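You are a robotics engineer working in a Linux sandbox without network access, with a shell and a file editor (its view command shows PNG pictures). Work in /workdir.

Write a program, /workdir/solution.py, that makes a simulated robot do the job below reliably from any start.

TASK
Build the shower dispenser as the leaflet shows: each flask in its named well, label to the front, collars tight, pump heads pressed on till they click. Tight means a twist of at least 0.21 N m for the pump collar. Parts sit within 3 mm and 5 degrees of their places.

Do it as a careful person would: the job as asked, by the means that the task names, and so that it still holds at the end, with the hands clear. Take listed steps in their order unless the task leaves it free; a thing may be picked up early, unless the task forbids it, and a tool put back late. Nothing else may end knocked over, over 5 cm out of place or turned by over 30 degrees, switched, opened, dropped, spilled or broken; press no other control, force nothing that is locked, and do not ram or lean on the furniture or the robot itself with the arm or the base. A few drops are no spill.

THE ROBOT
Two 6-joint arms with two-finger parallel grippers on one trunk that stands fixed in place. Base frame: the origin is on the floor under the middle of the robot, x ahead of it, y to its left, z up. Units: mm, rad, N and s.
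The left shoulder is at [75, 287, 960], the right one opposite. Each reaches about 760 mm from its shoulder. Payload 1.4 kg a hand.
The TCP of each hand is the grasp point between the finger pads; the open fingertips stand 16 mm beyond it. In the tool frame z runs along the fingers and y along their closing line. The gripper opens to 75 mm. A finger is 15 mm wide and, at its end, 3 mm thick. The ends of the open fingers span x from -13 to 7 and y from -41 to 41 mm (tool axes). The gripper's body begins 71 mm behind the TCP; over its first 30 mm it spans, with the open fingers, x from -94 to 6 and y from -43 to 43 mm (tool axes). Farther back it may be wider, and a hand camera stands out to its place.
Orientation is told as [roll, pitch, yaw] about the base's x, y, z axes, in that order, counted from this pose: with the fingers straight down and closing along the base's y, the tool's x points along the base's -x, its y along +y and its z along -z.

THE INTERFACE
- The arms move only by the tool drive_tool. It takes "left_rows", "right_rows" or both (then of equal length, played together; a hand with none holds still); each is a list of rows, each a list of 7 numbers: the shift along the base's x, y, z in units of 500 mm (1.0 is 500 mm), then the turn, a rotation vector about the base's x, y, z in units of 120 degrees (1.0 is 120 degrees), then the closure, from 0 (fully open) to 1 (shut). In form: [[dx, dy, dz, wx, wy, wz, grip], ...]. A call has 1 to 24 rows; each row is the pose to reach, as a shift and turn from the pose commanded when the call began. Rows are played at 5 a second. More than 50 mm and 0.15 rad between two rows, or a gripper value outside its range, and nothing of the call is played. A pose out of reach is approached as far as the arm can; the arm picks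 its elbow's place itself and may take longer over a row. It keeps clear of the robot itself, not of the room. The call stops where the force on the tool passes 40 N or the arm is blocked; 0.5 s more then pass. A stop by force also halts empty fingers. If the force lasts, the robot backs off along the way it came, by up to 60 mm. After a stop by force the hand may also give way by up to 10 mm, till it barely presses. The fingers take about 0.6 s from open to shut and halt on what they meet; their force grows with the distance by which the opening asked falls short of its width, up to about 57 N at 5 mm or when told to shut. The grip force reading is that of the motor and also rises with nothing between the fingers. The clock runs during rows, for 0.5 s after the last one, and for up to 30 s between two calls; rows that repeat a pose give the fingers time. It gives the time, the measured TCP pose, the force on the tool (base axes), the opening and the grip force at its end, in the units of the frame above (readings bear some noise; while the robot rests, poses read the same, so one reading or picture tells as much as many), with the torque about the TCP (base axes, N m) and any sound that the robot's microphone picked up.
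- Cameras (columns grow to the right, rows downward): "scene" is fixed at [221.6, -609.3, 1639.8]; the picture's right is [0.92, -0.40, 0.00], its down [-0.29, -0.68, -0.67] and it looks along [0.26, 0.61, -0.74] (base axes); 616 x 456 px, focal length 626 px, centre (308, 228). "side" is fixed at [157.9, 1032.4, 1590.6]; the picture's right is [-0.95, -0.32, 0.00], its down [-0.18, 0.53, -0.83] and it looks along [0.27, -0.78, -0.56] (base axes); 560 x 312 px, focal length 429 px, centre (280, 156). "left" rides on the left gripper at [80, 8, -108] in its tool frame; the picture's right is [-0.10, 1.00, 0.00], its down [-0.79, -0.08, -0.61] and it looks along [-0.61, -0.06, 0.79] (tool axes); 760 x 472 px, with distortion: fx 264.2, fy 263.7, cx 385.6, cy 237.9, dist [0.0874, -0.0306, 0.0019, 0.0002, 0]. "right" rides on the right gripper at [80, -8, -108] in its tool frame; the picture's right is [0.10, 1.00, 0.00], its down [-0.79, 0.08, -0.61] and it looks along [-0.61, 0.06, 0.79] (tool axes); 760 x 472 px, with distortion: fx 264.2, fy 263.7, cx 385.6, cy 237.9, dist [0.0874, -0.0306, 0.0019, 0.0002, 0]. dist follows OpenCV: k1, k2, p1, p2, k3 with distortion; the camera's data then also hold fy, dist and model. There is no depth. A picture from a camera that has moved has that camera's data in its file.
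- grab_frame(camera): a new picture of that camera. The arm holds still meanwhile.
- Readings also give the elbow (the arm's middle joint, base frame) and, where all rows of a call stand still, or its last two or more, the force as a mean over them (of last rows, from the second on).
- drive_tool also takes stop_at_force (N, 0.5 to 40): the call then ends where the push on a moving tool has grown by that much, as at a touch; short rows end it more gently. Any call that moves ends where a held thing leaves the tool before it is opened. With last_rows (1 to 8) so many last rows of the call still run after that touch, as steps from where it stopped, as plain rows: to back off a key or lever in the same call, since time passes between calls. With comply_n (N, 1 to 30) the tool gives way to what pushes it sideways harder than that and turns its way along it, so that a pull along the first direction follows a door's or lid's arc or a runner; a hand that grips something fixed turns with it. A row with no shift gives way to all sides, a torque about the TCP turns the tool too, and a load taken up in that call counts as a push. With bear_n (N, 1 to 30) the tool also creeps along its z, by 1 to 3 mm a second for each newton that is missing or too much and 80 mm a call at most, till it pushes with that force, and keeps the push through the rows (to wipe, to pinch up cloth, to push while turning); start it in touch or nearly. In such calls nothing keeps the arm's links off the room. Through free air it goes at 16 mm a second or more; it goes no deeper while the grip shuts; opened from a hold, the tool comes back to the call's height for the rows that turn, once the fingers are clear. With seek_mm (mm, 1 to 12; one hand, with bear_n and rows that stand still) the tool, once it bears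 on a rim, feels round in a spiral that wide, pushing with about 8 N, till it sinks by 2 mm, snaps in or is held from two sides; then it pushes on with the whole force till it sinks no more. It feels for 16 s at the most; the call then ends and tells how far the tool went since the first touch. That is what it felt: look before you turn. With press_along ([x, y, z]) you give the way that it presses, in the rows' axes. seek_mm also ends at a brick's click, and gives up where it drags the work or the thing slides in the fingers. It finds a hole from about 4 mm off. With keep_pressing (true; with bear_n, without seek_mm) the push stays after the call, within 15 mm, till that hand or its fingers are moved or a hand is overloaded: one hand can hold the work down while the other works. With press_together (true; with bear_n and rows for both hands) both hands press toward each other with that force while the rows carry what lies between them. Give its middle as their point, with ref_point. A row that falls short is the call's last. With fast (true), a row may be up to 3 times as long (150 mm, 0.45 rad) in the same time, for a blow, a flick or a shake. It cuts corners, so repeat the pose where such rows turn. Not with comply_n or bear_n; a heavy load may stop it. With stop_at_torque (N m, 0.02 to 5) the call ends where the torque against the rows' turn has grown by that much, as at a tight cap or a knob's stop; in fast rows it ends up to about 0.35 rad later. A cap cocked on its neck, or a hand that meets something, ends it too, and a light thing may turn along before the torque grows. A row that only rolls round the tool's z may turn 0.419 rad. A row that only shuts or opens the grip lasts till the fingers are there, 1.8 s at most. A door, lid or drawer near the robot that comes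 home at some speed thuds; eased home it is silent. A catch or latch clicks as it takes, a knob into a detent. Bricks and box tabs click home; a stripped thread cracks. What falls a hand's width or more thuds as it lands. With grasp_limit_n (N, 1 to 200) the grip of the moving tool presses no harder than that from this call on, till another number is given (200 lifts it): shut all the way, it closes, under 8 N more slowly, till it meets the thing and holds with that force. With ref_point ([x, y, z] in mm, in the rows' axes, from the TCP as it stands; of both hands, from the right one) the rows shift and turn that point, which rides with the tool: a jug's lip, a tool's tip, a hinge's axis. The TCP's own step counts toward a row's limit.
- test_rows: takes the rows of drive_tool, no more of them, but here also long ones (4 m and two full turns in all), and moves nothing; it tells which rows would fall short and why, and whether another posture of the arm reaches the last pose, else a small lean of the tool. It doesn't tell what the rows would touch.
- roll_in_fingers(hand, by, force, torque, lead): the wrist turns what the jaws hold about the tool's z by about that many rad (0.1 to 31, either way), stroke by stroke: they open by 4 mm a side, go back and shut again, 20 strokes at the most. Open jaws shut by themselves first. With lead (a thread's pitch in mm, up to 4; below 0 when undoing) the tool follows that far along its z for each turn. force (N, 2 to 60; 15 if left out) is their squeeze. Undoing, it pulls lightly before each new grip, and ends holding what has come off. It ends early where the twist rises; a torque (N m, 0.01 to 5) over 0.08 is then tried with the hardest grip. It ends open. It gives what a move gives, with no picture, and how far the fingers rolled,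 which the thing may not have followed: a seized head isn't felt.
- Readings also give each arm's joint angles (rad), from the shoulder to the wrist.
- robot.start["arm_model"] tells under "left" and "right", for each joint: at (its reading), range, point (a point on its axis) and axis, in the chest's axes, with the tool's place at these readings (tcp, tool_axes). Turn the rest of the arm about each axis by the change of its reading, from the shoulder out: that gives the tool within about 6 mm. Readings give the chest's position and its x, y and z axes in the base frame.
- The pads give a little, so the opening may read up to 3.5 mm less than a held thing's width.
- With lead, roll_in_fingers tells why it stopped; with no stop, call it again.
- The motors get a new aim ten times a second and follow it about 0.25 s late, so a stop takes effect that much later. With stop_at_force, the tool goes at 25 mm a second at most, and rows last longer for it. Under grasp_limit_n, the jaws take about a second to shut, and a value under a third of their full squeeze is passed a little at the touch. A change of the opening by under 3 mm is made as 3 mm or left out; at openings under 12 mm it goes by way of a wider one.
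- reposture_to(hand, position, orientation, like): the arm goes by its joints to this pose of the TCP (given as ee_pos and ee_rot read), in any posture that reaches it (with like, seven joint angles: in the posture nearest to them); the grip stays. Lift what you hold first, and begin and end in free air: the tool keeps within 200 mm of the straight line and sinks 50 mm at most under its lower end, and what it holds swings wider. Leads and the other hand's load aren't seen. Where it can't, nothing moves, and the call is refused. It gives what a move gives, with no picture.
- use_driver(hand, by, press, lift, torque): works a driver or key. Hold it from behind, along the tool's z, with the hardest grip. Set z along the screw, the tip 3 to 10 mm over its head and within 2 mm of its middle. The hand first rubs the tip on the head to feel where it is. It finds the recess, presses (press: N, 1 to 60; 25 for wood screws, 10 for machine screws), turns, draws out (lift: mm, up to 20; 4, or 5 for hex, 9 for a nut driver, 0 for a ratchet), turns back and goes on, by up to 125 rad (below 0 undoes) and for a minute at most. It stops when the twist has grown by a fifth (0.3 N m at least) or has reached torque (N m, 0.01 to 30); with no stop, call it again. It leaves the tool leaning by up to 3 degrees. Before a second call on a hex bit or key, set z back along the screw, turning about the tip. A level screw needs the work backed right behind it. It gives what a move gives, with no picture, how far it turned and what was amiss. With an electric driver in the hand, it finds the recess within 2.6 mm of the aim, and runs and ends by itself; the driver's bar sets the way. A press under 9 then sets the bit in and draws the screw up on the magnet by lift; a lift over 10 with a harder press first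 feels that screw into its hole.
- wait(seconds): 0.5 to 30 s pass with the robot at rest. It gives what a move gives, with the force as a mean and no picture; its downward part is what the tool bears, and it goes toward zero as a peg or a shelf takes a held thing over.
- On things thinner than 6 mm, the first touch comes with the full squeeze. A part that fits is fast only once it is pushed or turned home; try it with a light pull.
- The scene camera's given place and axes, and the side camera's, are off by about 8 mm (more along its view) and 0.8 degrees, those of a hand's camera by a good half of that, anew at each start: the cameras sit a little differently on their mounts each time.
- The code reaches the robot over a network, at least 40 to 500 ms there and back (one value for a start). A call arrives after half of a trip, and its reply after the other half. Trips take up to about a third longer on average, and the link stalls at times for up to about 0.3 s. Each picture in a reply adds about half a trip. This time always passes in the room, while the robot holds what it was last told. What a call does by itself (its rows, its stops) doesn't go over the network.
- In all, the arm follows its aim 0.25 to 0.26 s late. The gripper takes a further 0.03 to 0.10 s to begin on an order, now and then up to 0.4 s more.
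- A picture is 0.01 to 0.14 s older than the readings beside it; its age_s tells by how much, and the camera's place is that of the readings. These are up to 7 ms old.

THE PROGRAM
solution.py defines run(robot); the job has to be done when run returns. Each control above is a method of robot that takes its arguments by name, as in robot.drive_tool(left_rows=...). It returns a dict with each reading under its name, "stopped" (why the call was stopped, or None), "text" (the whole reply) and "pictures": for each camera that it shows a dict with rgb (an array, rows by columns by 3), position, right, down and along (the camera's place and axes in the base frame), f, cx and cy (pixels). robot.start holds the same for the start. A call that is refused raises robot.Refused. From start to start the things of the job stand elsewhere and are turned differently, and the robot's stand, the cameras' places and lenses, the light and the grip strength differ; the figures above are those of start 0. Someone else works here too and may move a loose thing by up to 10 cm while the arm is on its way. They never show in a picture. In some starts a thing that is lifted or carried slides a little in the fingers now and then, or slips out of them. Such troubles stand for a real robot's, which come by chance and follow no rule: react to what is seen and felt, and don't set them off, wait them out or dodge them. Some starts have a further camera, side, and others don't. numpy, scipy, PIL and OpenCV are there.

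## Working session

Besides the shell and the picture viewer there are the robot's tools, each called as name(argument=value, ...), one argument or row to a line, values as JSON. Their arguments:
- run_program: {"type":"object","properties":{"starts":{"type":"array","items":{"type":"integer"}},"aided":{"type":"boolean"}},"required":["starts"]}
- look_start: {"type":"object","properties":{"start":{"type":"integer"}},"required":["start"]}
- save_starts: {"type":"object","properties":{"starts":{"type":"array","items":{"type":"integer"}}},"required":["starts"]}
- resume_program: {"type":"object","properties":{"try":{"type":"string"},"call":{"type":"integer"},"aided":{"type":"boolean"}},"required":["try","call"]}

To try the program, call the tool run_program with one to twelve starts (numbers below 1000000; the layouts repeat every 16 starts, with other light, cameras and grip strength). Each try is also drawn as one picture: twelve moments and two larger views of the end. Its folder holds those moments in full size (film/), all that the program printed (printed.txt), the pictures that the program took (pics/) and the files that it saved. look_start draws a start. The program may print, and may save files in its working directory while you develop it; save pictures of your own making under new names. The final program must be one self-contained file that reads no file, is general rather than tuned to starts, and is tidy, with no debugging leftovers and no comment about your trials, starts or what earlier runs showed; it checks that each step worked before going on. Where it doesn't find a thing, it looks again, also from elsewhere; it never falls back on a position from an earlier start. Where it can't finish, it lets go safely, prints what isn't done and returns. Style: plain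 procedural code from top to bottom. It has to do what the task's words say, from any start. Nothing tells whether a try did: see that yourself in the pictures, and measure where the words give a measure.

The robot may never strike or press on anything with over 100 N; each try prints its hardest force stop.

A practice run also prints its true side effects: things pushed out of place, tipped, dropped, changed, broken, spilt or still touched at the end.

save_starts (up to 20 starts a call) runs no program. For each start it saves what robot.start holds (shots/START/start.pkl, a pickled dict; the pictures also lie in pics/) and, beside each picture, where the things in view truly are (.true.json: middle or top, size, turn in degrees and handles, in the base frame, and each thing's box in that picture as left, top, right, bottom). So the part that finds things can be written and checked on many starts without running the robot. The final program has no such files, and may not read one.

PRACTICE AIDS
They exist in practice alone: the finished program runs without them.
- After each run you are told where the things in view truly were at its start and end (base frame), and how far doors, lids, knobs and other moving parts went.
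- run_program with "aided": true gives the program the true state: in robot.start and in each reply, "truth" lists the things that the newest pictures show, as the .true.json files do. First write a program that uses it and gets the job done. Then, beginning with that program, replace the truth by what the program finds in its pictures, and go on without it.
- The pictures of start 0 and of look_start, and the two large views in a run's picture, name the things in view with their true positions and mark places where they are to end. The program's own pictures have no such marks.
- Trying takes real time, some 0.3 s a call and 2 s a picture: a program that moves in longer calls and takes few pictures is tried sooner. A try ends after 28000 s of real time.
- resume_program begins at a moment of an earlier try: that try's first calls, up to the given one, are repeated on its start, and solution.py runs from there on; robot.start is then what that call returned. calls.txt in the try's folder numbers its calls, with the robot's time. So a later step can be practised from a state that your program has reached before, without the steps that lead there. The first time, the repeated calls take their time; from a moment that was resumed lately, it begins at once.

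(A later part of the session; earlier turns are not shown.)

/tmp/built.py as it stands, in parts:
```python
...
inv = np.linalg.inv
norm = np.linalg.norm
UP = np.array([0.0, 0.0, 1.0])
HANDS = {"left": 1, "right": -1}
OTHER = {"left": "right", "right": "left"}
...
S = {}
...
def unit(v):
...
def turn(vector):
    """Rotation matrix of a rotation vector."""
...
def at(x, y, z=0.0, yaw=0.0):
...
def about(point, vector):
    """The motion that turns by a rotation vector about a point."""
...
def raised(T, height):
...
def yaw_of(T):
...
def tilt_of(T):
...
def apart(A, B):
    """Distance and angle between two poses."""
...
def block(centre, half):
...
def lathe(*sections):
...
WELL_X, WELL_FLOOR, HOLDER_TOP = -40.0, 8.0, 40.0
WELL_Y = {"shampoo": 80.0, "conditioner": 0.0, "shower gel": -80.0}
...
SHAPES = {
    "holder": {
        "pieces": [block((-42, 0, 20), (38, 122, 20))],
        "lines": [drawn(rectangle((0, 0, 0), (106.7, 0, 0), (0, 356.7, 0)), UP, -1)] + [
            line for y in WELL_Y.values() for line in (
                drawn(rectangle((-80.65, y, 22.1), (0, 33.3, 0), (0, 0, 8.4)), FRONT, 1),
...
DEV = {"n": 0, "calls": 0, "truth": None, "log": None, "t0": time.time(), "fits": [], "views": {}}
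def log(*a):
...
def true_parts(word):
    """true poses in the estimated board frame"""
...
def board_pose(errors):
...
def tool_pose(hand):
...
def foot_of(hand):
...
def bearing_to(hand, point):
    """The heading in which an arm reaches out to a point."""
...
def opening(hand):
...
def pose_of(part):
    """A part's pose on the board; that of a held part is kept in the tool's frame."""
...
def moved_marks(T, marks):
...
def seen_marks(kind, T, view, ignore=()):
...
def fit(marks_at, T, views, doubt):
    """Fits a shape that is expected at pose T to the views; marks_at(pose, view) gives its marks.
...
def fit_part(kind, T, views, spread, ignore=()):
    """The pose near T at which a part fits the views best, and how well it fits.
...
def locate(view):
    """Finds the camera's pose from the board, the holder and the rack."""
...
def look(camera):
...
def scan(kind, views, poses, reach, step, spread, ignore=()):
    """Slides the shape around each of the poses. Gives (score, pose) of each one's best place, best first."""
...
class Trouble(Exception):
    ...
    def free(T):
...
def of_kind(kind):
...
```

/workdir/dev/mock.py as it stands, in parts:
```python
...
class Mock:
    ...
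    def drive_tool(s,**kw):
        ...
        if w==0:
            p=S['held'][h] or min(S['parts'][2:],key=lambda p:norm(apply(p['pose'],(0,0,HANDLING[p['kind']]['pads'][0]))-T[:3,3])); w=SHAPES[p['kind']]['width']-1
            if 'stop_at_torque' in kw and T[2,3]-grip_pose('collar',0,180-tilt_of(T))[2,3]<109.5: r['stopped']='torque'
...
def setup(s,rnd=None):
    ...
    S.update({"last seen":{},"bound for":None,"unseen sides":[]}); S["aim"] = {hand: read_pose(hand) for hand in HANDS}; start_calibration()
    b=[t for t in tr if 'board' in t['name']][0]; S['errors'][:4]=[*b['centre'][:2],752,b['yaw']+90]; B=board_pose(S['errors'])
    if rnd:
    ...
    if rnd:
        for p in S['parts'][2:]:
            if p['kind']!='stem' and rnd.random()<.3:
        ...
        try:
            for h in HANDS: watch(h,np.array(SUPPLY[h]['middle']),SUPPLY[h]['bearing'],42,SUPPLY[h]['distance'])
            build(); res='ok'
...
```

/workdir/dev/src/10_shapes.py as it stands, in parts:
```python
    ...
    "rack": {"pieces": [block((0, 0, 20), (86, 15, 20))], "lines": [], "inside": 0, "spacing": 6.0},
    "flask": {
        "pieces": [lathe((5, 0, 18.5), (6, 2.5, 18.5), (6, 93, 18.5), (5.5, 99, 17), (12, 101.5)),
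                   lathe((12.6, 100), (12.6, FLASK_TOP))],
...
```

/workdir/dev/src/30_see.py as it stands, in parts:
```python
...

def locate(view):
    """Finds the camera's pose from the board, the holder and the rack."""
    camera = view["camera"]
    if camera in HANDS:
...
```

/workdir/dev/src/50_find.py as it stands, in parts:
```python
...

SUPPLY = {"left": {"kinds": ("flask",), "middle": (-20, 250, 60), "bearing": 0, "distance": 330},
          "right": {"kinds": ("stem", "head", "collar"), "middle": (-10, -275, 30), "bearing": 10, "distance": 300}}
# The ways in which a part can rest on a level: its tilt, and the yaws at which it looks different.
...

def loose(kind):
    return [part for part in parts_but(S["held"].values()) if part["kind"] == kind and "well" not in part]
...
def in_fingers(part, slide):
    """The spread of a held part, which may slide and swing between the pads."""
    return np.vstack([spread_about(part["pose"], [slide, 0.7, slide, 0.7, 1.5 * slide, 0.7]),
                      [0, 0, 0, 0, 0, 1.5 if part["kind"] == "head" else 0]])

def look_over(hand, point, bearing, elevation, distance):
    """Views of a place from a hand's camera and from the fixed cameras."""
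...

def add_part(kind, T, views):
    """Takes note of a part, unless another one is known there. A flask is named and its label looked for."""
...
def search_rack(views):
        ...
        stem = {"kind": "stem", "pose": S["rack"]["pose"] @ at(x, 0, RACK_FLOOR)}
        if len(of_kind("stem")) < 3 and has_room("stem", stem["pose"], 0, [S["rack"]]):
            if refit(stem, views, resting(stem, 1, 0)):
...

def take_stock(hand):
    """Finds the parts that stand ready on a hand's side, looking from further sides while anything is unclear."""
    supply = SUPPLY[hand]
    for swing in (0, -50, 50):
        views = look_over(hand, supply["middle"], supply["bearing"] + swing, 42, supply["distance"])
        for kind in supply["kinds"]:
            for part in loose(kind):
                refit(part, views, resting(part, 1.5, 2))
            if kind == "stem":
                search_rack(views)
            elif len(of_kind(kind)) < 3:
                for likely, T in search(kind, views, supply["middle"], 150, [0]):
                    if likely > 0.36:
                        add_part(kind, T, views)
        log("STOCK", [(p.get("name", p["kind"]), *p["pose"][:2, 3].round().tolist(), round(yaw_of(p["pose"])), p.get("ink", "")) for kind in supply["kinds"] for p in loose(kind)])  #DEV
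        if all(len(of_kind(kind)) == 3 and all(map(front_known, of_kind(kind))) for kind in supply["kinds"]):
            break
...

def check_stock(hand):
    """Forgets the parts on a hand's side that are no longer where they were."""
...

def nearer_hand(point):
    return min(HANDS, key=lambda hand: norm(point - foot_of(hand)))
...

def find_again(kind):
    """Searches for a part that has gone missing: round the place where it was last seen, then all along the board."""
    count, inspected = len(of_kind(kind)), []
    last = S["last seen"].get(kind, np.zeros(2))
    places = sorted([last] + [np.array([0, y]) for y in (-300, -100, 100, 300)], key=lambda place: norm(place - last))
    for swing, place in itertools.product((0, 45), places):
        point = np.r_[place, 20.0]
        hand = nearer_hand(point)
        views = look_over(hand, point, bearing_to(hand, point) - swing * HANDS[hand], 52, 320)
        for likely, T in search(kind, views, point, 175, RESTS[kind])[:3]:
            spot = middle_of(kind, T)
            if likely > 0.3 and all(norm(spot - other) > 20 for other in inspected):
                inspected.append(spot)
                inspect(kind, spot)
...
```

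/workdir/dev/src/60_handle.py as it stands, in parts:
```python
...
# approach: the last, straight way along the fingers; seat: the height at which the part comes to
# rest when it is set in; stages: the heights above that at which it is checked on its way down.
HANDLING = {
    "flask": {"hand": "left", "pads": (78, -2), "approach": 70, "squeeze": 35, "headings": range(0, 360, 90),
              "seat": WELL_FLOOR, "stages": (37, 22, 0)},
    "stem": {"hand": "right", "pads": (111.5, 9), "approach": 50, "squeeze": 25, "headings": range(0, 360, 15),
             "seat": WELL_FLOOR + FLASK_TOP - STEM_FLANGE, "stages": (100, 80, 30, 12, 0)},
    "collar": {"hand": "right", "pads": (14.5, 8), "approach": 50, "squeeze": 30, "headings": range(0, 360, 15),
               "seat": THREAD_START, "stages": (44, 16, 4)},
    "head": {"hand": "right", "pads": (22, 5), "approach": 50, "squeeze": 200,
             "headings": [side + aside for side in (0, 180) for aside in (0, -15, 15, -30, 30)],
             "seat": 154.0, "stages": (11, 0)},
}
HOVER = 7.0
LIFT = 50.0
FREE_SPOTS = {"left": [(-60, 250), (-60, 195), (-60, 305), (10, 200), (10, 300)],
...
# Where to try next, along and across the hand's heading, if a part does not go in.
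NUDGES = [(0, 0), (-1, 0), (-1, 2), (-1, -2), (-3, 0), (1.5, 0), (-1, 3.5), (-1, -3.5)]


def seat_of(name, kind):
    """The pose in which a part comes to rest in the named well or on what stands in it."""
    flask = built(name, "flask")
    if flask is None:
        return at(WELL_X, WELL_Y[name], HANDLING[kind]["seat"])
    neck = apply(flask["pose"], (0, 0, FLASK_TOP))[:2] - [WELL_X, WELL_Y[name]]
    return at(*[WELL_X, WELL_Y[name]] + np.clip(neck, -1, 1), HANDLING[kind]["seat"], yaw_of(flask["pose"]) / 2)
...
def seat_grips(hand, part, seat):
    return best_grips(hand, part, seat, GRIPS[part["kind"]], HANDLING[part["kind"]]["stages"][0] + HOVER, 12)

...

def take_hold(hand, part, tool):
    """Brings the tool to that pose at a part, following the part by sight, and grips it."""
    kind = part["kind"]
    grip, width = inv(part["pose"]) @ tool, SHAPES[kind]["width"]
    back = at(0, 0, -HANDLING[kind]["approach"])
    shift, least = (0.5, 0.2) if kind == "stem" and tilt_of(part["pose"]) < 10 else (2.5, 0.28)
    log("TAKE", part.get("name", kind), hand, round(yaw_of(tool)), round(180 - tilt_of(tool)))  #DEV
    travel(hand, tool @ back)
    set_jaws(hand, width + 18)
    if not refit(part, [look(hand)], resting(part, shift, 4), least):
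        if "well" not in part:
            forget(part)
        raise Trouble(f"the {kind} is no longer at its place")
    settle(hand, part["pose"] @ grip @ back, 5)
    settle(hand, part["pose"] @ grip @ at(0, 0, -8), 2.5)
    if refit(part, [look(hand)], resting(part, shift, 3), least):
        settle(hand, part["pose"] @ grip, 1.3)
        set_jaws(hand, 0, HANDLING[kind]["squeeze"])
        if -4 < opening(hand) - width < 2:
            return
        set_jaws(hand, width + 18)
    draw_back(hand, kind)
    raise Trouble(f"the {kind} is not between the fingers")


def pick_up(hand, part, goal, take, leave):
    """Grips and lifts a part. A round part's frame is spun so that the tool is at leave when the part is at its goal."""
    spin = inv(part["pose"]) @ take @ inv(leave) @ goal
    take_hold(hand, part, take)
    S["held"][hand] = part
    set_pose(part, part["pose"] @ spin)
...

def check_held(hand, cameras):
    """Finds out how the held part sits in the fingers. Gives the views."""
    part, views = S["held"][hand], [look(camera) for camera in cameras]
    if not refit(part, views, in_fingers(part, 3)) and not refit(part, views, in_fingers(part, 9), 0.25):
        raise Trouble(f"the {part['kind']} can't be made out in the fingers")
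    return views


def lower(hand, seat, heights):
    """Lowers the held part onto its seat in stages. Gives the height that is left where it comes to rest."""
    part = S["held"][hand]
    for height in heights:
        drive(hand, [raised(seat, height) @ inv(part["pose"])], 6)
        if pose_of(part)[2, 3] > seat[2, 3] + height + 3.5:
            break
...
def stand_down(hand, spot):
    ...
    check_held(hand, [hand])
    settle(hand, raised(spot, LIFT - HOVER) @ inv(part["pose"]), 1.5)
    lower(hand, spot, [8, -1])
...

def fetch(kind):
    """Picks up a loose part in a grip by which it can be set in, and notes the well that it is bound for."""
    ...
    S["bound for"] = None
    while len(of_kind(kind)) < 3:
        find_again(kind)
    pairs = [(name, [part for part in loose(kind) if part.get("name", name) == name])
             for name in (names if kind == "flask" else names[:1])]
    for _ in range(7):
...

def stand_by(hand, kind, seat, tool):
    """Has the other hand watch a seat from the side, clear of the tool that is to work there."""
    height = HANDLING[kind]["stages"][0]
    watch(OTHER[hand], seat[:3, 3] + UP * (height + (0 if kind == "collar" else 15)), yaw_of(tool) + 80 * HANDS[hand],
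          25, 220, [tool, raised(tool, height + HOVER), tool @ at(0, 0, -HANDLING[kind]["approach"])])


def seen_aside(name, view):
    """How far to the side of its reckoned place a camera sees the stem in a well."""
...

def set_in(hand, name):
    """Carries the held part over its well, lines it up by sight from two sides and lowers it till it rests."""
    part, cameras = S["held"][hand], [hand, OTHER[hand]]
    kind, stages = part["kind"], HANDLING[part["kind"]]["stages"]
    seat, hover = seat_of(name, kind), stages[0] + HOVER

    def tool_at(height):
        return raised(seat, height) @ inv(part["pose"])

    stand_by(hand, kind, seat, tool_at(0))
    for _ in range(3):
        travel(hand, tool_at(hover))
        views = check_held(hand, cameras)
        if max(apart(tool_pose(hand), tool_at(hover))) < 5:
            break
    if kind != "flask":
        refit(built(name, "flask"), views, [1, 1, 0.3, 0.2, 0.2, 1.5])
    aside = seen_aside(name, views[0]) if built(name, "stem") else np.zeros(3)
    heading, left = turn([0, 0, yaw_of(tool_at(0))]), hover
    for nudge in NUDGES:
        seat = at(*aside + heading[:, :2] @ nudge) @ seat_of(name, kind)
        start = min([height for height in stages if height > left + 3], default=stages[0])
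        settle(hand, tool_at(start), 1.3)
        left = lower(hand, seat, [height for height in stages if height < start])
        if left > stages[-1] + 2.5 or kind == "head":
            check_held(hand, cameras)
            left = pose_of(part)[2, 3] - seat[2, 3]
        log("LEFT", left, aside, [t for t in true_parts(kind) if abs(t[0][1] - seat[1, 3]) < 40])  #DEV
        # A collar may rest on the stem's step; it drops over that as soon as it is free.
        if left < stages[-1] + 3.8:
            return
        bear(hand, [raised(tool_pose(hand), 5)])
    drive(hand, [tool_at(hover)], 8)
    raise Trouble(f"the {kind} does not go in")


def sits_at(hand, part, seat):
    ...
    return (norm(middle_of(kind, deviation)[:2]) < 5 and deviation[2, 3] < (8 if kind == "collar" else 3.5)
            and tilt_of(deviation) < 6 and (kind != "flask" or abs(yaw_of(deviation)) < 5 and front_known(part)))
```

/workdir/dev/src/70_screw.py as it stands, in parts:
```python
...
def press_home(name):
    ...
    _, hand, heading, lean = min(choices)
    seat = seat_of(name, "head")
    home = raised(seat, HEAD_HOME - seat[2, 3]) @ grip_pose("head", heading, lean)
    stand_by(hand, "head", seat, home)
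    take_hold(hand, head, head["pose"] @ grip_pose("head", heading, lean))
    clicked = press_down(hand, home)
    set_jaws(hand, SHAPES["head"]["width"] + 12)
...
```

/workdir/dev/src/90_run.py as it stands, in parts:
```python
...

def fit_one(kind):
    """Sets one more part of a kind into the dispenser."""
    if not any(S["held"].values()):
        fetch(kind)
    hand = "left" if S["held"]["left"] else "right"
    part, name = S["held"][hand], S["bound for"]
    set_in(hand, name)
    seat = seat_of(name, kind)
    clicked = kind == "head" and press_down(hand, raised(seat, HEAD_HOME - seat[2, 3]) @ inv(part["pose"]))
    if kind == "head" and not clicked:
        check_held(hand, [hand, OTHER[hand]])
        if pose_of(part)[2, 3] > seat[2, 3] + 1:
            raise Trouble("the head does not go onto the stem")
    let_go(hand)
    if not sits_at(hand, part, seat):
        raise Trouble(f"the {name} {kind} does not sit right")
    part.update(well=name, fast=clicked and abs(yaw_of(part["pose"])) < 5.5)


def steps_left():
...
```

```bash
cd /workdir/dev && cp -r src src_old3 && python - <<'E'
from ed import *
sub('10','''    "flask": {
        "pieces": [lathe((5, 0, 18.5)''','''    "trunk": {"pieces": [block((55, 0, 775), (157, 420, 100))]},
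    "flask": {
        "pieces": [lathe((5, 0, 18.5)''')
sub('90','''                    locate(view)
            return''','''                    locate(view)
            S["parts"].append({"kind": "trunk", "pose": inv(board_pose(S["errors"]))})
            return''')

# ---- finding
sub('50','''SUPPLY = {"left": {"kinds": ("flask",), "middle": (-20, 250, 60), "bearing": 0, "distance": 330},
          "right": {"kinds": ("stem", "head", "collar"), "middle": (-10, -275, 30), "bearing": 10, "distance": 300}}''',
'''SUPPLY = {"left": {"kinds": ("flask",), "middle": (-20, 250, 60)},
          "right": {"kinds": ("stem", "head", "collar"), "middle": (-10, -275, 20)}}''')
sub('50','[slide, 0.7, slide, 0.7, 1.5 * slide, 0.7]','[slide, 0.05, slide, 0.2, 1.5 * slide, 0.2]')
redef('50','look_over','''
def survey(hand, point):
    """Views of a place from the fixed cameras and, with a hand's camera, from three sides."""
    point, views = np.array(point, float), [look(camera) for camera in S["mounts"] if camera not in HANDS]
    for swing in (45, 0, -50):
        watch(hand, point, bearing_to(hand, point) + swing * HANDS[hand], 45, 315)
        views.append(look(hand))
    return [view for view in views if view["located"]]
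''')
redef('50','search','''
def search(kind, views, centre, tilts):
    """Likely poses, round a place, of parts that aren't known yet; the best come first."""
    line = np.arange(-150, 151, 50)
    poses = [at_rest(kind, x, y, yaw, tilt) for x in centre[0] + line for y in centre[1] + line
             for tilt in tilts for yaw in RESTS[kind][tilt]]
    tried, fits = [], []
    for _, T in scan(kind, views, poses, 27, 3, 4):
        fresh = all(apart(T, other)[0] > 10 or T[:3, 2] @ other[:3, 2] < 0.5 for other in tried)
        if len(tried) < 14 and fresh and has_room(kind, T, -5):
            tried.append(T)
            guess = {"kind": kind, "pose": at_rest(kind, *middle_of(kind, T)[:2], yaw_of(T), tilt_of(T))}
            DEV["quiet"] = True  #DEV
            fits.append(fit_part(kind, guess["pose"], views, resting(guess, 4, 15)))
            DEV["quiet"] = False  #DEV
    fits.sort(key=lambda result: -result[1])
    log("search", kind, [(*middle_of(kind, T).round().tolist(), round(float(yaw_of(T))), round(float(tilt_of(T))), round(float(m), 2)) for T, m in fits[:6]])  #DEV
    return [T for T, match in fits if match > 0.25]


def find_spout(head, views):
    """Tries every way in which a head's spout may point, and keeps the one that fits best."""
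    DEV["quiet"] = True  #DEV
    fits = [fit_part("head", head["pose"] @ at(0, 0, 0, yaw), views, resting(head, 0.7, 10))
            for yaw in range(0, 360, 30)]
    DEV["quiet"] = False  #DEV
    log("spout", [(round(float(yaw_of(T))), round(float(m), 2)) for T, m in sorted(fits, key=lambda result: -result[1])[:5]])  #DEV
    head["pose"] = max(fits, key=lambda result: result[1])[0]
''')
redef('50','add_part','''
def add_parts(kind, views, centre, tilts):
    """Takes note of the parts of a kind that the views show round a place and that aren't known yet."""
    for T in search(kind, views, centre, tilts) if missing(kind) else []:
        part = {"kind": kind, "pose": T, "ink": np.zeros(4)}
        if not missing(kind) or not has_room(kind, T, -3):
            continue
        if kind == "head":
            find_spout(part, views)
        if kind == "flask":
            part["name"] = name_by_colour(part, views)
        if part.get("name", kind) and refit(part, views, resting(part, 1, 2), 0.37):
            S["parts"].append(part)
''')
sub('50','''def loose(kind):''','''def missing(kind):
    return len(WELL_Y) - len(of_kind(kind))


def loose(kind):''')
sub('50','if len(of_kind("stem")) < 3 and has_room','if missing("stem") and has_room')
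redef('50','take_stock','''
def take_stock(hand):
    """Finds the parts that stand ready on a hand's side, and forgets those that are no longer there."""
    kinds, middle = SUPPLY[hand]["kinds"], SUPPLY[hand]["middle"]
    views = survey(hand, middle)
    for part in [part for kind in kinds for part in loose(kind)]:
        if norm(part["pose"][:3, 3] - middle) < 160 and not refit(part, views, resting(part, 1.5, 2), 0.33):
            forget(part)
    for kind in kinds:
        if kind == "stem":
            search_rack(views)
        else:
            add_parts(kind, views, middle, [0] if hand in S["unseen sides"] else RESTS[kind])
    S["unseen sides"] = [side for side in S["unseen sides"] if side != hand]
    log("STOCK", [(p.get("name", p["kind"]), *p["pose"][:2, 3].round().tolist(), round(yaw_of(p["pose"])), *(p["ink"].round(2).tolist() if p["kind"] == "flask" else [])) for kind in kinds for p in loose(kind)])  #DEV
''')
redef('50','check_stock','')
redef('50','nearer_hand','')
redef('50','inspect','')
redef('50','find_again','''
def find_again(kind):
    """Searches for a part that has gone missing: round the place where it was last seen, then all along the board."""
    count, last = missing(kind), S["last seen"].get(kind, np.zeros(2))
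    places = [last] + [np.array([-40, y]) for y in (-380, -130, 130, 380)]
    for place in sorted(places, key=lambda place: norm(place - last)):
        point = np.r_[place, 20.0]
        hand = min(HANDS, key=lambda hand: norm(point - foot_of(hand)))
        add_parts(kind, survey(hand, point), point, RESTS[kind])
        if missing(kind) < count:
            return
    raise Trouble(f"a {kind} is nowhere to be seen")
''')
sub('90','check_stock(','take_stock(')
sub('60','while len(of_kind(kind)) < 3:','while missing(kind):')

# ---- setting in
sub('60','''# rest when it is set in; stages: the heights above that at which it is checked on its way down.''',
'''# rest when it is set in; hover: how far above that it arrives; stages: the heights above the seat
# at which it is looked at, then lined up, then checked on its way down.''')
sub('60','"stages": (37, 22, 0)','"hover": 46, "stages": (41, 37, 22, 0)')
sub('60','"stages": (100, 80, 30, 12, 0)','"hover": 107, "stages": (103, 100, 80, 30, 12, 0)')
sub('60','"stages": (44, 16, 4)','"hover": 51, "stages": (28, 24, 15, 4)')
sub('60','"stages": (11, 0)','"hover": 19, "stages": (14, 10, 0)')
sub('60','HOVER = 7.0\n','')
sub('60','HANDLING[part["kind"]]["stages"][0] + HOVER, 12)','HANDLING[part["kind"]]["hover"], 12)')
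sub('60','raised(spot, LIFT - HOVER)','raised(spot, LIFT - 7)')
sub('60','NUDGES = [(0, 0), (-1, 0), (-1, 2), (-1, -2), (-3, 0), (1.5, 0), (-1, 3.5), (-1, -3.5)]',
 'NUDGES = [(0, 0), (-1.2, 0), (1.2, 0), (-0.5, 1.3), (-0.5, -1.3), (-2.5, 0), (0, 2.5), (0, -2.5)]')
redef('60','check_held','''
def check_held(hand, cameras):
    """Finds out how the held part sits in the fingers, which keep its axis midway between them. Gives the views."""
    part, views = S["held"][hand], [look(camera) for camera in cameras]
    axis, foot = part["pose"][:3, 2], part["pose"][:3, 3]
    part["pose"] = about(foot - axis * (axis @ foot), np.degrees(np.cross(axis, axis * [1, 0, 1]))) @ part["pose"]
    part["pose"][1, 3] = 0
    if not refit(part, views, in_fingers(part, 3)) and not refit(part, views, in_fingers(part, 9), 0.25):
        raise Trouble(f"the {part['kind']} can't be made out in the fingers")
    return views
''')
redef('60','stand_by','''
def stand_by(hand, kind, seat, tool):
    """Has the other hand watch a seat from the side, clear of the tool that is to work there."""
    hover = HANDLING[kind]["hover"]
    watch(OTHER[hand], seat[:3, 3] + UP * (hover + (-10 if kind == "collar" else 7)), yaw_of(tool) + 80 * HANDS[hand],
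          25, 220, [tool, raised(tool, hover), tool @ at(0, 0, -HANDLING[kind]["approach"])])
''')
redef('60','seen_aside','''
def seen_aside(name, views):
    """How far from the middle of a well the neck of its flask, and what is on that, appears in the views."""
    parts = [part for part in S["parts"] if part.get("well") == name]
    poses = [at(WELL_X, WELL_Y[name], part["pose"][2, 3], yaw_of(part["pose"])) for part in parts]

    def neck_marks(T, view):
        marks = np.vstack([moved_marks(P, seen_marks(part["kind"], T @ P, view, [part]))
                           for part, P in zip(parts, poses)])
        return marks[marks[:, 2] > 100]

    ways, shifts = [0.15 * np.eye(3)], [np.zeros(3)]
    for view in views if parts else []:
        x, _, match = fit(neck_marks, np.eye(4), [view], np.diag([1.7, 1.7, 1.7, 0.01, 0.01, 0.01]) ** 2)
        if match > 0.2:
            ways.append(unit(np.cross(UP, poses[0][:3, 3] - view["pose"][:3, 3])))
            shifts.append(ways[-1] @ x[:3])
        log("  neck", view.get("n"), x[:3].round(1), match)  #DEV
    return np.linalg.lstsq(np.vstack(ways), np.hstack(shifts), rcond=None)[0]
''')
redef('60','set_in','''
def set_in(hand, name):
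    """Carries the held part over its well, lines it up by sight from two sides and lowers it till it rests."""
    part, cameras = S["held"][hand], [hand, OTHER[hand]]
    kind, hover, stages = part["kind"], HANDLING[part["kind"]]["hover"], HANDLING[part["kind"]]["stages"]
    seat = seat_of(name, kind)

    def tool_at(height):
        return raised(seat, height) @ inv(part["pose"])

    stand_by(hand, kind, seat, tool_at(0))
    for _ in range(3):
        travel(hand, tool_at(hover))
        views = check_held(hand, cameras)
        if max(apart(tool_pose(hand), tool_at(hover))) < 7:
            break
    if kind == "head":
        refit(built(name, "flask"), views, [1, 1, 0.3, 0.2, 0.2, 1.5])
    heading = turn([0, 0, yaw_of(tool_at(0))])
    for nudge in NUDGES:
        settle(hand, tool_at(stages[0]), 2)
        seat = at(*seen_aside(name, check_held(hand, cameras)) + heading[:, :2] @ nudge) @ seat_of(name, kind)
        settle(hand, tool_at(stages[1]), 1.0)
        left = lower(hand, seat, stages[2:])
        if left > stages[-1] + 2.5 or kind == "head":
            check_held(hand, cameras)
            left = pose_of(part)[2, 3] - seat[2, 3]
        log("LEFT", left, seat[:2, 3], [t for t in true_parts(kind) if abs(t[0][1] - seat[1, 3]) < 40])  #DEV
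        # A collar may rest on the stem's step; it drops over that as soon as it is free.
        if left < stages[-1] + 3.8:
            return
        bear(hand, [raised(tool_pose(hand), 5)])
    drive(hand, [tool_at(hover)], 8)
    raise Trouble(f"the {kind} does not go in")
''')
sub('60','''        if pose_of(part)[2, 3] > seat[2, 3] + height + 3.5:''','''        log("  stage", height, (turn([0, 0, -yaw_of(tool_pose(hand))]) @ (pose_of(part) - seat)[:3, 3]).round(1))  #DEV
        if pose_of(part)[2, 3] > seat[2, 3] + height + 3.5:''')
redef('60','seat_of','''
def seat_of(name, kind):
    """The pose in which a part comes to rest in the named well; on a flask it shares half of the flask's turn."""
    flask = built(name, "flask")
    return at(WELL_X, WELL_Y[name], HANDLING[kind]["seat"], yaw_of(flask["pose"]) / 2 if flask else 0)
''')
E
grep -n "HOVER\|look_over\|add_part(\|nearer_hand\|len(of_kind" src/*.py
```

```text
src/50_find.py:23:    return len(WELL_Y) - len(of_kind(kind))
```

```bash
cd /workdir/dev && python - <<'E'
from ed import *
redef('60','take_hold','''
def take_hold(hand, part, tool):
    """Brings the tool to that pose at a part, following the part by sight, and grips it."""
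    kind = part["kind"]
    grip, width = inv(part["pose"]) @ tool, SHAPES[kind]["width"]
    back = at(0, 0, -HANDLING[kind]["approach"])
    shift, least = (0.5, 0.2) if kind == "stem" and tilt_of(part["pose"]) < 10 else (2.5, 0.28)

    def still_there():
        seen = refit(part, [look(hand)], resting(part, shift, 3), least)
        return seen and max(apart(part["pose"] @ grip, tool)) < 10

    log("TAKE", part.get("name", kind), hand, round(yaw_of(tool)), round(180 - tilt_of(tool)))  #DEV
    travel(hand, tool @ back)
    set_jaws(hand, width + 18)
    if not still_there():
        if "well" not in part:
            forget(part)
        raise Trouble(f"the {kind} is no longer at its place")
    settle(hand, part["pose"] @ grip @ back, 5)
    settle(hand, part["pose"] @ grip @ at(0, 0, -8), 2.5)
    if still_there():
        settle(hand, part["pose"] @ grip, 1.3)
        set_jaws(hand, 0, HANDLING[kind]["squeeze"])
        if -4 < opening(hand) - width < 2:
            return
        set_jaws(hand, width + 18)
    draw_back(hand, kind)
    raise Trouble(f"the {kind} is not between the fingers")
''')
sub('60','''def fetch(kind):''','''def candidates(name, kind):
    """The loose parts that may go into a well; if one sits askew there already, that one alone."""
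    parts = [part for part in loose(kind) if part.get("name", name) == name]
    return [part for part in parts if apart(part["pose"], seat_of(name, kind))[0] < 20] or parts


def fetch(kind):''')
sub('60','''    pairs = [(name, [part for part in loose(kind) if part.get("name", name) == name])
             for name in (names if kind == "flask" else names[:1])]''','''    pairs = [(name, candidates(name, kind)) for name in (names if kind == "flask" else names[:1])]''')
sub('60','''        if left < stages[-1] + 3.8:
            return
''','''        if left < stages[-1] + 3.8:
            return seat
''')
sub('60','''"""Carries the held part over its well, lines it up by sight from two sides and lowers it till it rests."""''','''"""Carries the held part over its well, lines it up by sight from two sides and lowers it. Gives its seat."""''')
sub('60','(kind != "flask" or abs(yaw_of(deviation)) < 5 and front_known(part))','(kind in ROUND or abs(yaw_of(deviation)) < 5 and front_known(part))')
redef('90','fit_one','''
def fit_one(kind):
    """Sets one more part of a kind into the dispenser."""
    if not any(S["held"].values()):
        fetch(kind)
    hand = "left" if S["held"]["left"] else "right"
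    part, name = S["held"][hand], S["bound for"]
    seat = set_in(hand, name)
    clicked = kind == "head" and press_down(hand, raised(seat, HEAD_HOME - seat[2, 3]) @ inv(part["pose"]))
    if kind == "head" and not clicked:
        check_held(hand, [hand, OTHER[hand]])
        if pose_of(part)[2, 3] > seat[2, 3] + 1:
            raise Trouble("the head does not go onto the stem")
    let_go(hand)
    sits = sits_at(hand, part, seat_of(name, kind))
    if not sits and not clicked:
        raise Trouble(f"the {name} {kind} does not sit right")
    part.update(well=name, fast=clicked and sits)
''')
sub('70','''    home = raised(seat, HEAD_HOME - seat[2, 3]) @ grip_pose("head", heading, lean)
    stand_by(hand, "head", seat, home)
    take_hold(hand, head, head["pose"] @ grip_pose("head", heading, lean))
    clicked = press_down(hand, home)''','''    stand_by(hand, "head", seat, head["pose"] @ grip)
    take_hold(hand, head, head["pose"] @ grip)
    clicked = press_down(hand, at(*head["pose"][:2, 3], HEAD_HOME, yaw_of(seat)) @ grip)''')
sub('70','''    seat = seat_of(name, "head")
''','''    seat, grip = seat_of(name, "head"), grip_pose("head", heading, lean)
''')
E
sed -i "s/^def check_stock.*//; s/^    if rnd:\$/    if rnd:/; s/np.array(SUPPLY\[h\]\['middle'\]),SUPPLY\[h\]\['bearing'\],42,SUPPLY\[h\]\['distance'\])/SUPPLY[h]['middle'])/; s/for h in HANDS: watch(h,SUPPLY/for h in HANDS: survey(h,SUPPLY/; s/min(S\['parts'\]\[2:\]/min(S['parts'][3:]/; s/for p in S\['parts'\]\[2:\]:/for p in S['parts'][3:]:/; s/B=board_pose(S\['errors'\])\$/B=board_pose(S['errors']); S['parts'].append({'kind':'trunk','pose':inv(B)})/" mock.py
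(python mock.py 0 1 2 3 4 5 6 7 16 17 18 19 > /tmp/a.txt 2>&1 & python mock.py 8 9 10 11 12 13 14 15 20 21 22 23 > /tmp/b.txt 2>&1; wait; cat /tmp/a.txt /tmp/b.txt); grep watch /tmp/mock3.txt | head -6
```

```text
0 ok 15 calls 329 pics 120 sim 674 cpu 12 turns 0 troubles 0
1 ok 15 calls 325 pics 119 sim 660 cpu 12 turns 0 troubles 0
2 ok 15 calls 324 pics 119 sim 656 cpu 12 turns 0 troubles 0
3 ok 15 calls 324 pics 119 sim 674 cpu 12 turns 0 troubles 0
4 ok 15 calls 343 pics 124 sim 702 cpu 17 turns 1 troubles 0
5 ok 15 calls 325 pics 119 sim 664 cpu 11 turns 0 troubles 0
6 ok 15 calls 325 pics 119 sim 664 cpu 12 turns 0 troubles 0
7 ok 15 calls 339 pics 123 sim 685 cpu 19 turns 1 troubles 0
16 ok 15 calls 329 pics 120 sim 677 cpu 12 turns 0 troubles 0
17 ok 15 calls 339 pics 123 sim 690 cpu 15 turns 1 troubles 0
18 ok 15 calls 328 pics 120 sim 668 cpu 11 turns 0 troubles 0
19 ok 15 calls 324 pics 119 sim 674 cpu 11 turns 0 troubles 0
8 ok 15 calls 325 pics 119 sim 661 cpu 12 turns 0 troubles 0
9 ok 15 calls 340 pics 123 sim 695 cpu 18 turns 1 troubles 0
10 ok 15 calls 326 pics 119 sim 676 cpu 12 turns 0 troubles 0
11 ok 15 calls 321 pics 118 sim 656 cpu 12 turns 0 troubles 0
12 ok 15 calls 325 pics 119 sim 665 cpu 12 turns 0 troubles 0
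13 ok 15 calls 339 pics 123 sim 688 cpu 18 turns 1 troubles 0
14 ok 15 calls 351 pics 126 sim 705 cpu 17 turns 1 troubles 0
15 ok 15 calls 324 pics 119 sim 667 cpu 12 turns 0 troubles 0
20 ok 15 calls 353 pics 127 sim 722 cpu 23 turns 2 troubles 0
21 ok 15 calls 343 pics 124 sim 691 cpu 16 turns 1 troubles 0
22 ok 15 calls 336 pics 122 sim 683 cpu 16 turns 1 troubles 0
23 ok 15 calls 343 pics 124 sim 696 cpu 18 turns 1 troubles 0
[0|35s] watch left [-20. 250.  60.] 31.76 45 315 0
[1|35s] watch left [-20. 250.  60.] 1.76 45 315 0
[2|35s] watch left [-20. 250.  60.] -63.24 45 315 0
[3|35s] watch right [ -10. -275.   20.] -34.77 45 315 0
[4|35s] watch right [ -10. -275.   20.] 10.23 45 315 0
[5|35s] watch right [ -10. -275.   20.] 60.23 45 315 0
```

```bash
cd /workdir && ls dev dev/src && wc -l dev/src/*.py && ls runs | tail -30
```

```text
dev:
base0.py
build.py
data.py
e1.py
e2.py
ed.py
kin.py
kin0.py
lg
lib.py
mock.py
mont.py
seg
show.py
src
src_old1
src_old2
src_old3
st.py
t1.py
t10.py
t11.py
t12.py
t13.py
t14.py
t15.py
t16.py
t17.py
t18.py
t19.py
t2.py
t20.py
t21.py
t21b.py
t3.py
t4.py
t5.py
t6.py
t7.py
t8.py
t9.py
t_off.py
t_ready.py
t_spout.py
t_tow.py
t_turn.py
tm.py
vis0.py
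vis1.py
x1.py
x2.py
x3.py
x4.py
x5.py

dev/src:
10_shapes.py
15_dev.py
20_arm.py
30_see.py
40_move.py
50_find.py
60_handle.py
70_screw.py
90_run.py
  208 dev/src/10_shapes.py
   58 dev/src/15_dev.py
  179 dev/src/20_arm.py
  317 dev/src/30_see.py
  243 dev/src/40_move.py
  222 dev/src/50_find.py
  338 dev/src/60_handle.py
  120 dev/src/70_screw.py
  124 dev/src/90_run.py
 1809 total
009_start9
010_start9
011_start10
011_start13
011_start14
011_start4
012_start11
012_start13
012_start16
012_start17
012_start18
012_start19
012_start22
012_start23
012_start25
012_start4
012_start5
012_start8
014_start18
014_start20
014_start21
014_start24
014_start26
014_start27
014_start28
014_start30
014_start31
014_start33
014_start4
014_start5
```

```bash
cd /workdir/dev && cat build.py && cat src/90_run.py && cat src/15_dev.py
```

```text
import glob,sys,os
def build(final=False,extra=None):
    out=''
    for f in sorted(glob.glob('/workdir/dev/src/*.py')):
        if final and 'dev' in os.path.basename(f): continue
        out+=''.join(l for l in open(f) if not(final and l.rstrip().endswith('#DEV')))
    if extra: out+='\n'+open(extra).read()
    return out
if __name__=='__main__':
    a=sys.argv[1:]
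    open('/workdir/solution.py','w').write(build(a==['final'],a[0] if a and a!=['final'] else None))


# ---------------------------------------------------------------- the job

def get_ready(robot):
    """Finds the board and calibrates the cameras."""
    holder, rack = {"kind": "holder", "pose": np.eye(4)}, {"kind": "rack", "pose": at(*RACK_PLACE)}
    S.clear()
    S.update({"robot": robot, "reading": robot.start, "holder": holder, "rack": rack, "parts": [holder, rack],
              "held": dict.fromkeys(HANDS), "closure": dict.fromkeys(HANDS, 0.0), "heard": "", "last seen": {},
              "bound for": None, "unseen sides": list(HANDS), "random": np.random.default_rng(0)})
    S["aim"] = {hand: read_pose(hand) for hand in HANDS}
    start_calibration()
    pictures = robot.start["pictures"]
    cameras = [camera for camera in ("scene", "side", "left", "right") if camera in pictures]
    for _ in range(2):
        views = [new_view(camera, pictures[camera]) for camera in cameras]
        for view in views[-2:]:
            find_fingers(view)
        if any(find_board(view) for view in views):
            for view in views:
                if not view.get("located"):
                    locate(view)
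            S["parts"].append({"kind": "trunk", "pose": inv(board_pose(S["errors"]))})
            return
        for hand in HANDS:
            park(hand)
        pictures = {camera: robot.grab_frame(camera=camera)["pictures"][camera] for camera in cameras}
    raise Trouble("the kit board is nowhere to be seen")


def fit_one(kind):
    """Sets one more part of a kind into the dispenser."""
    if not any(S["held"].values()):
        fetch(kind)
    hand = "left" if S["held"]["left"] else "right"
    part, name = S["held"][hand], S["bound for"]
    seat = set_in(hand, name)
    clicked = kind == "head" and press_down(hand, raised(seat, HEAD_HOME - seat[2, 3]) @ inv(part["pose"]))
    if kind == "head" and not clicked:
        check_held(hand, [hand, OTHER[hand]])
        if pose_of(part)[2, 3] > seat[2, 3] + 1:
            raise Trouble("the head does not go onto the stem")
    let_go(hand)
    sits = sits_at(hand, part, seat_of(name, kind))
    if not sits and not clicked:
        raise Trouble(f"the {name} {kind} does not sit right")
    part.update(well=name, fast=clicked and sits)


def steps_left():
    """What is still to do, in the leaflet's order: (words, function, argument)."""
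    steps = [(f"find the parts on the {hand}", take_stock, hand) for hand in S["unseen sides"]]
    for kind in HANDLING:
        steps += [(f"fit the {name} {kind}", fit_one, kind) for name in WELL_Y if not built(name, kind)]
        unfixed = [name for name in WELL_Y if not (built(name, kind) or {}).get("fast")]
        if kind == "collar":
            steps += [(f"tighten the {name} collar", screw_down, name) for name in unfixed]
        if kind == "head":
            steps += [(f"press the {name} head home", press_home, name) for name in unfixed]
    return steps


def free_hands(keep):
    """Opens the jaws that hold nothing of their own, and puts a held part down unless it is to be kept."""
    S["reading"] = S["robot"].wait(seconds=1)
    for hand in filter(has_lost, HANDS):
        log("LOST", S["held"][hand]["kind"], true_parts(S["held"][hand]["kind"]))  #DEV
        forget(S["held"][hand])
        S["held"][hand] = None
    for hand in HANDS:
        if S["held"][hand] and not keep:
            put_away(hand)
        elif not S["held"][hand] and S["closure"][hand] == 1:
            bear(hand, [tool_pose(hand)], step=12)
            set_jaws(hand, opening(hand) + 15)
            hang_free(hand)


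def recover(failures):
    """After a step has failed: frees the hands and finds out whether the loose parts are still in their places."""
    free_hands(keep=S["bound for"] and failures % 2)
    if not any(S["held"].values()):
        take_stock("right" if all(built(name, "flask") for name in WELL_Y) else "left")


def build():
    failures = 0
    while steps_left():
        checkpoint(steps_left()[0][0])  #DEV
        try:
            if failures:
                recover(failures)
            _, step, argument = steps_left()[0]
            step(argument)
            failures = 0
        except Trouble as trouble:
            log("TROUBLE", trouble)  #DEV
            failures += 1
            if failures == 6:
                raise


def finish():
    """Lets go of everything and takes the hands away."""
    for step, argument in (free_hands, False), (park, "left"), (park, "right"):
        try:
            step(argument)
        except Trouble as trouble:
            print(f"While clearing up, {trouble}.")


def run(robot):
    robot = Spy(robot)  #DEV
    try:
        get_ready(robot)
        build()
        print("The dispenser is built.")
    except Trouble as trouble:
        print(f"Stopped, as {trouble}. Not done: " + "; ".join(words for words, _, _ in steps_left()) + ".")
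    finally:  #DEV
        robot.save()  #DEV
    finish()
    checkpoint("end")  #DEV
import pickle, time, os, copy, re
np.set_printoptions(precision=2, suppress=True, linewidth=200)
DEV = {"n": 0, "calls": 0, "truth": None, "log": None, "t0": time.time(), "fits": [], "views": {}}
def log(*a):
    if DEV["log"] is None: DEV["log"] = open(DEV.get("path", "log.txt"), "w")
    print(f'[{DEV["calls"]}|{time.time()-DEV["t0"]:.0f}s]', *[round(float(x), 2) if isinstance(x, (float, np.floating)) else x for x in a], file=DEV["log"], flush=True)
def note(what, *a):
    if what == "cal":
        view, widen, x, match = a
        log("  cal", view["camera"], "pic", view.get("n"), widen, x.round(1), match)
    if what == "fit" and not DEV.get("quiet"):
        kind, T, x, match, views, ignore, spread = a
        T2 = T @ from_six(x)
        for v in views: DEV["views"][v.get("n")] = {k: x for k, x in v.items() if k not in ("rgb", "image", "maps")}
        DEV["fits"].append(dict(kind=kind, T0=T, T=T2, views=[v.get("n") for v in views], spread=spread, others=[{"kind": p["kind"], "pose": pose_of(p)} for p in parts_but(ignore)], call=DEV["calls"], match=match, held=any(p is q for p in ignore for q in S["held"].values())))
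        log("  fit#%d" % (len(DEV["fits"]) - 1), kind, [v.get("n") for v in views], "dx", x.round(1), "->", np.r_[T2[:3, 3], np.degrees(T2[:2, 2]), yaw_of(T2)].round(1), match)
def true_parts(word):
    """true poses in the estimated board frame"""
    out = []
    for t in DEV["truth"] or []:
        if word in t["name"]:
            B = DEV.get("B", board_pose(S["errors"]))
            out.append((apply(inv(B), t["centre"]).round(1).tolist(), round(float(wrap(t["yaw"] + 90 - yaw_of(B))), 1), t["tilt"]))
    return out
class Spy:
    def __init__(self, robot):
        self.robot, self.start, self.Refused = robot, robot.start, robot.Refused
        os.makedirs("p", exist_ok=True); self.rec = []; self.keep("start", {}, robot.start)
    def keep(self, name, kw, r):
        if r.get("truth"): DEV["truth"] = r["truth"]
        for t in r.get("truth") or []:
            if t["name"] == "dispenser kit board": DEV["B"] = at(*t["centre"][:2], 752, t["yaw"] + 90)
        for c, p in r.get("pictures", {}).items():
            p["n"] = DEV["n"]; DEV["n"] += 1
            cv2.imwrite("p/%03d.webp" % p["n"], p["rgb"][:, :, ::-1], [cv2.IMWRITE_WEBP_QUALITY, 101])
        self.rec.append((name, kw, {**r, "pictures": {c: {k: v for k, v in p.items() if k != "rgb"} for c, p in r.get("pictures", {}).items()}}))
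    def __getattr__(self, name):
        def call(**kw):
            r = getattr(self.robot, name)(**kw); DEV["calls"] += 1; self.keep(name, kw, r)
            if name not in ("drive_tool", "wait") and r["text"] != "taken": log("TEXT", r["text"][-300:])
            if name in ("drive_tool", "wait"):
                extra = [l for l in r["text"].split("\n") if not l.startswith(("clock", "left_", "right_", "chest")) and "joints allow" not in l]
                extra += [l for l in r["text"].split("\n") if l.startswith(("left_", "right_")) and not re.match(r"\w+_(ee_|wrist_f|mean f|ft_t|width|grasp_f|joint a|elbow)", l)]
                for h in HANDS:
                    if h + "_rows" in kw:
                        rows = np.array(kw[h + "_rows"]); R = frame(Rotation.from_euler("xyz", r[h + "_ee_rot"]).as_matrix() @ np.diag([-1.0, 1.0, -1.0]), r[h + "_ee_pos"]); T = true_pose(h, R, S["errors"])
                        A = S["aim"][h]; lag = R[:3, 3] - A[:3, 3] - rows[-1, :3] * 500; lr = turn_vector(R[:3, :3] @ (turn(rows[-1, 3:6] * 120) @ A[:3, :3]).T)
                        log("   ", h[0], len(rows), "at", T[:3, 3].round(1), "az %.1f ln %.1f" % (yaw_of(T), 180 - tilt_of(T)), "lag", np.r_[lag, lr[2]].round(1), "F", r[h + "_wrist_force"], "Tz", r[h + "_ft_torque"][2], "w", r[h + "_width"], round(r[h + "_grasp_force"]), r["stopped"] or "", extra or "")
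            return r
        return call
    def save(self):
        pickle.dump(self.rec, open("rec.pkl", "wb")); pickle.dump((DEV["fits"], DEV["views"]), open("fits.pkl", "wb"))
def checkpoint(name):
    log("CHECKPOINT", name, "call", DEV["calls"])
    if isinstance(S["robot"], Spy):
        pickle.dump(({k: v for k, v in S.items() if k != "robot"}, DEV["calls"]), open("cp_%d.pkl" % DEV["calls"], "wb")); S["robot"].save()
def restore(robot, path):
    state, DEV["calls"] = pickle.load(open(path, "rb")); S.update(state); S["robot"] = robot
```

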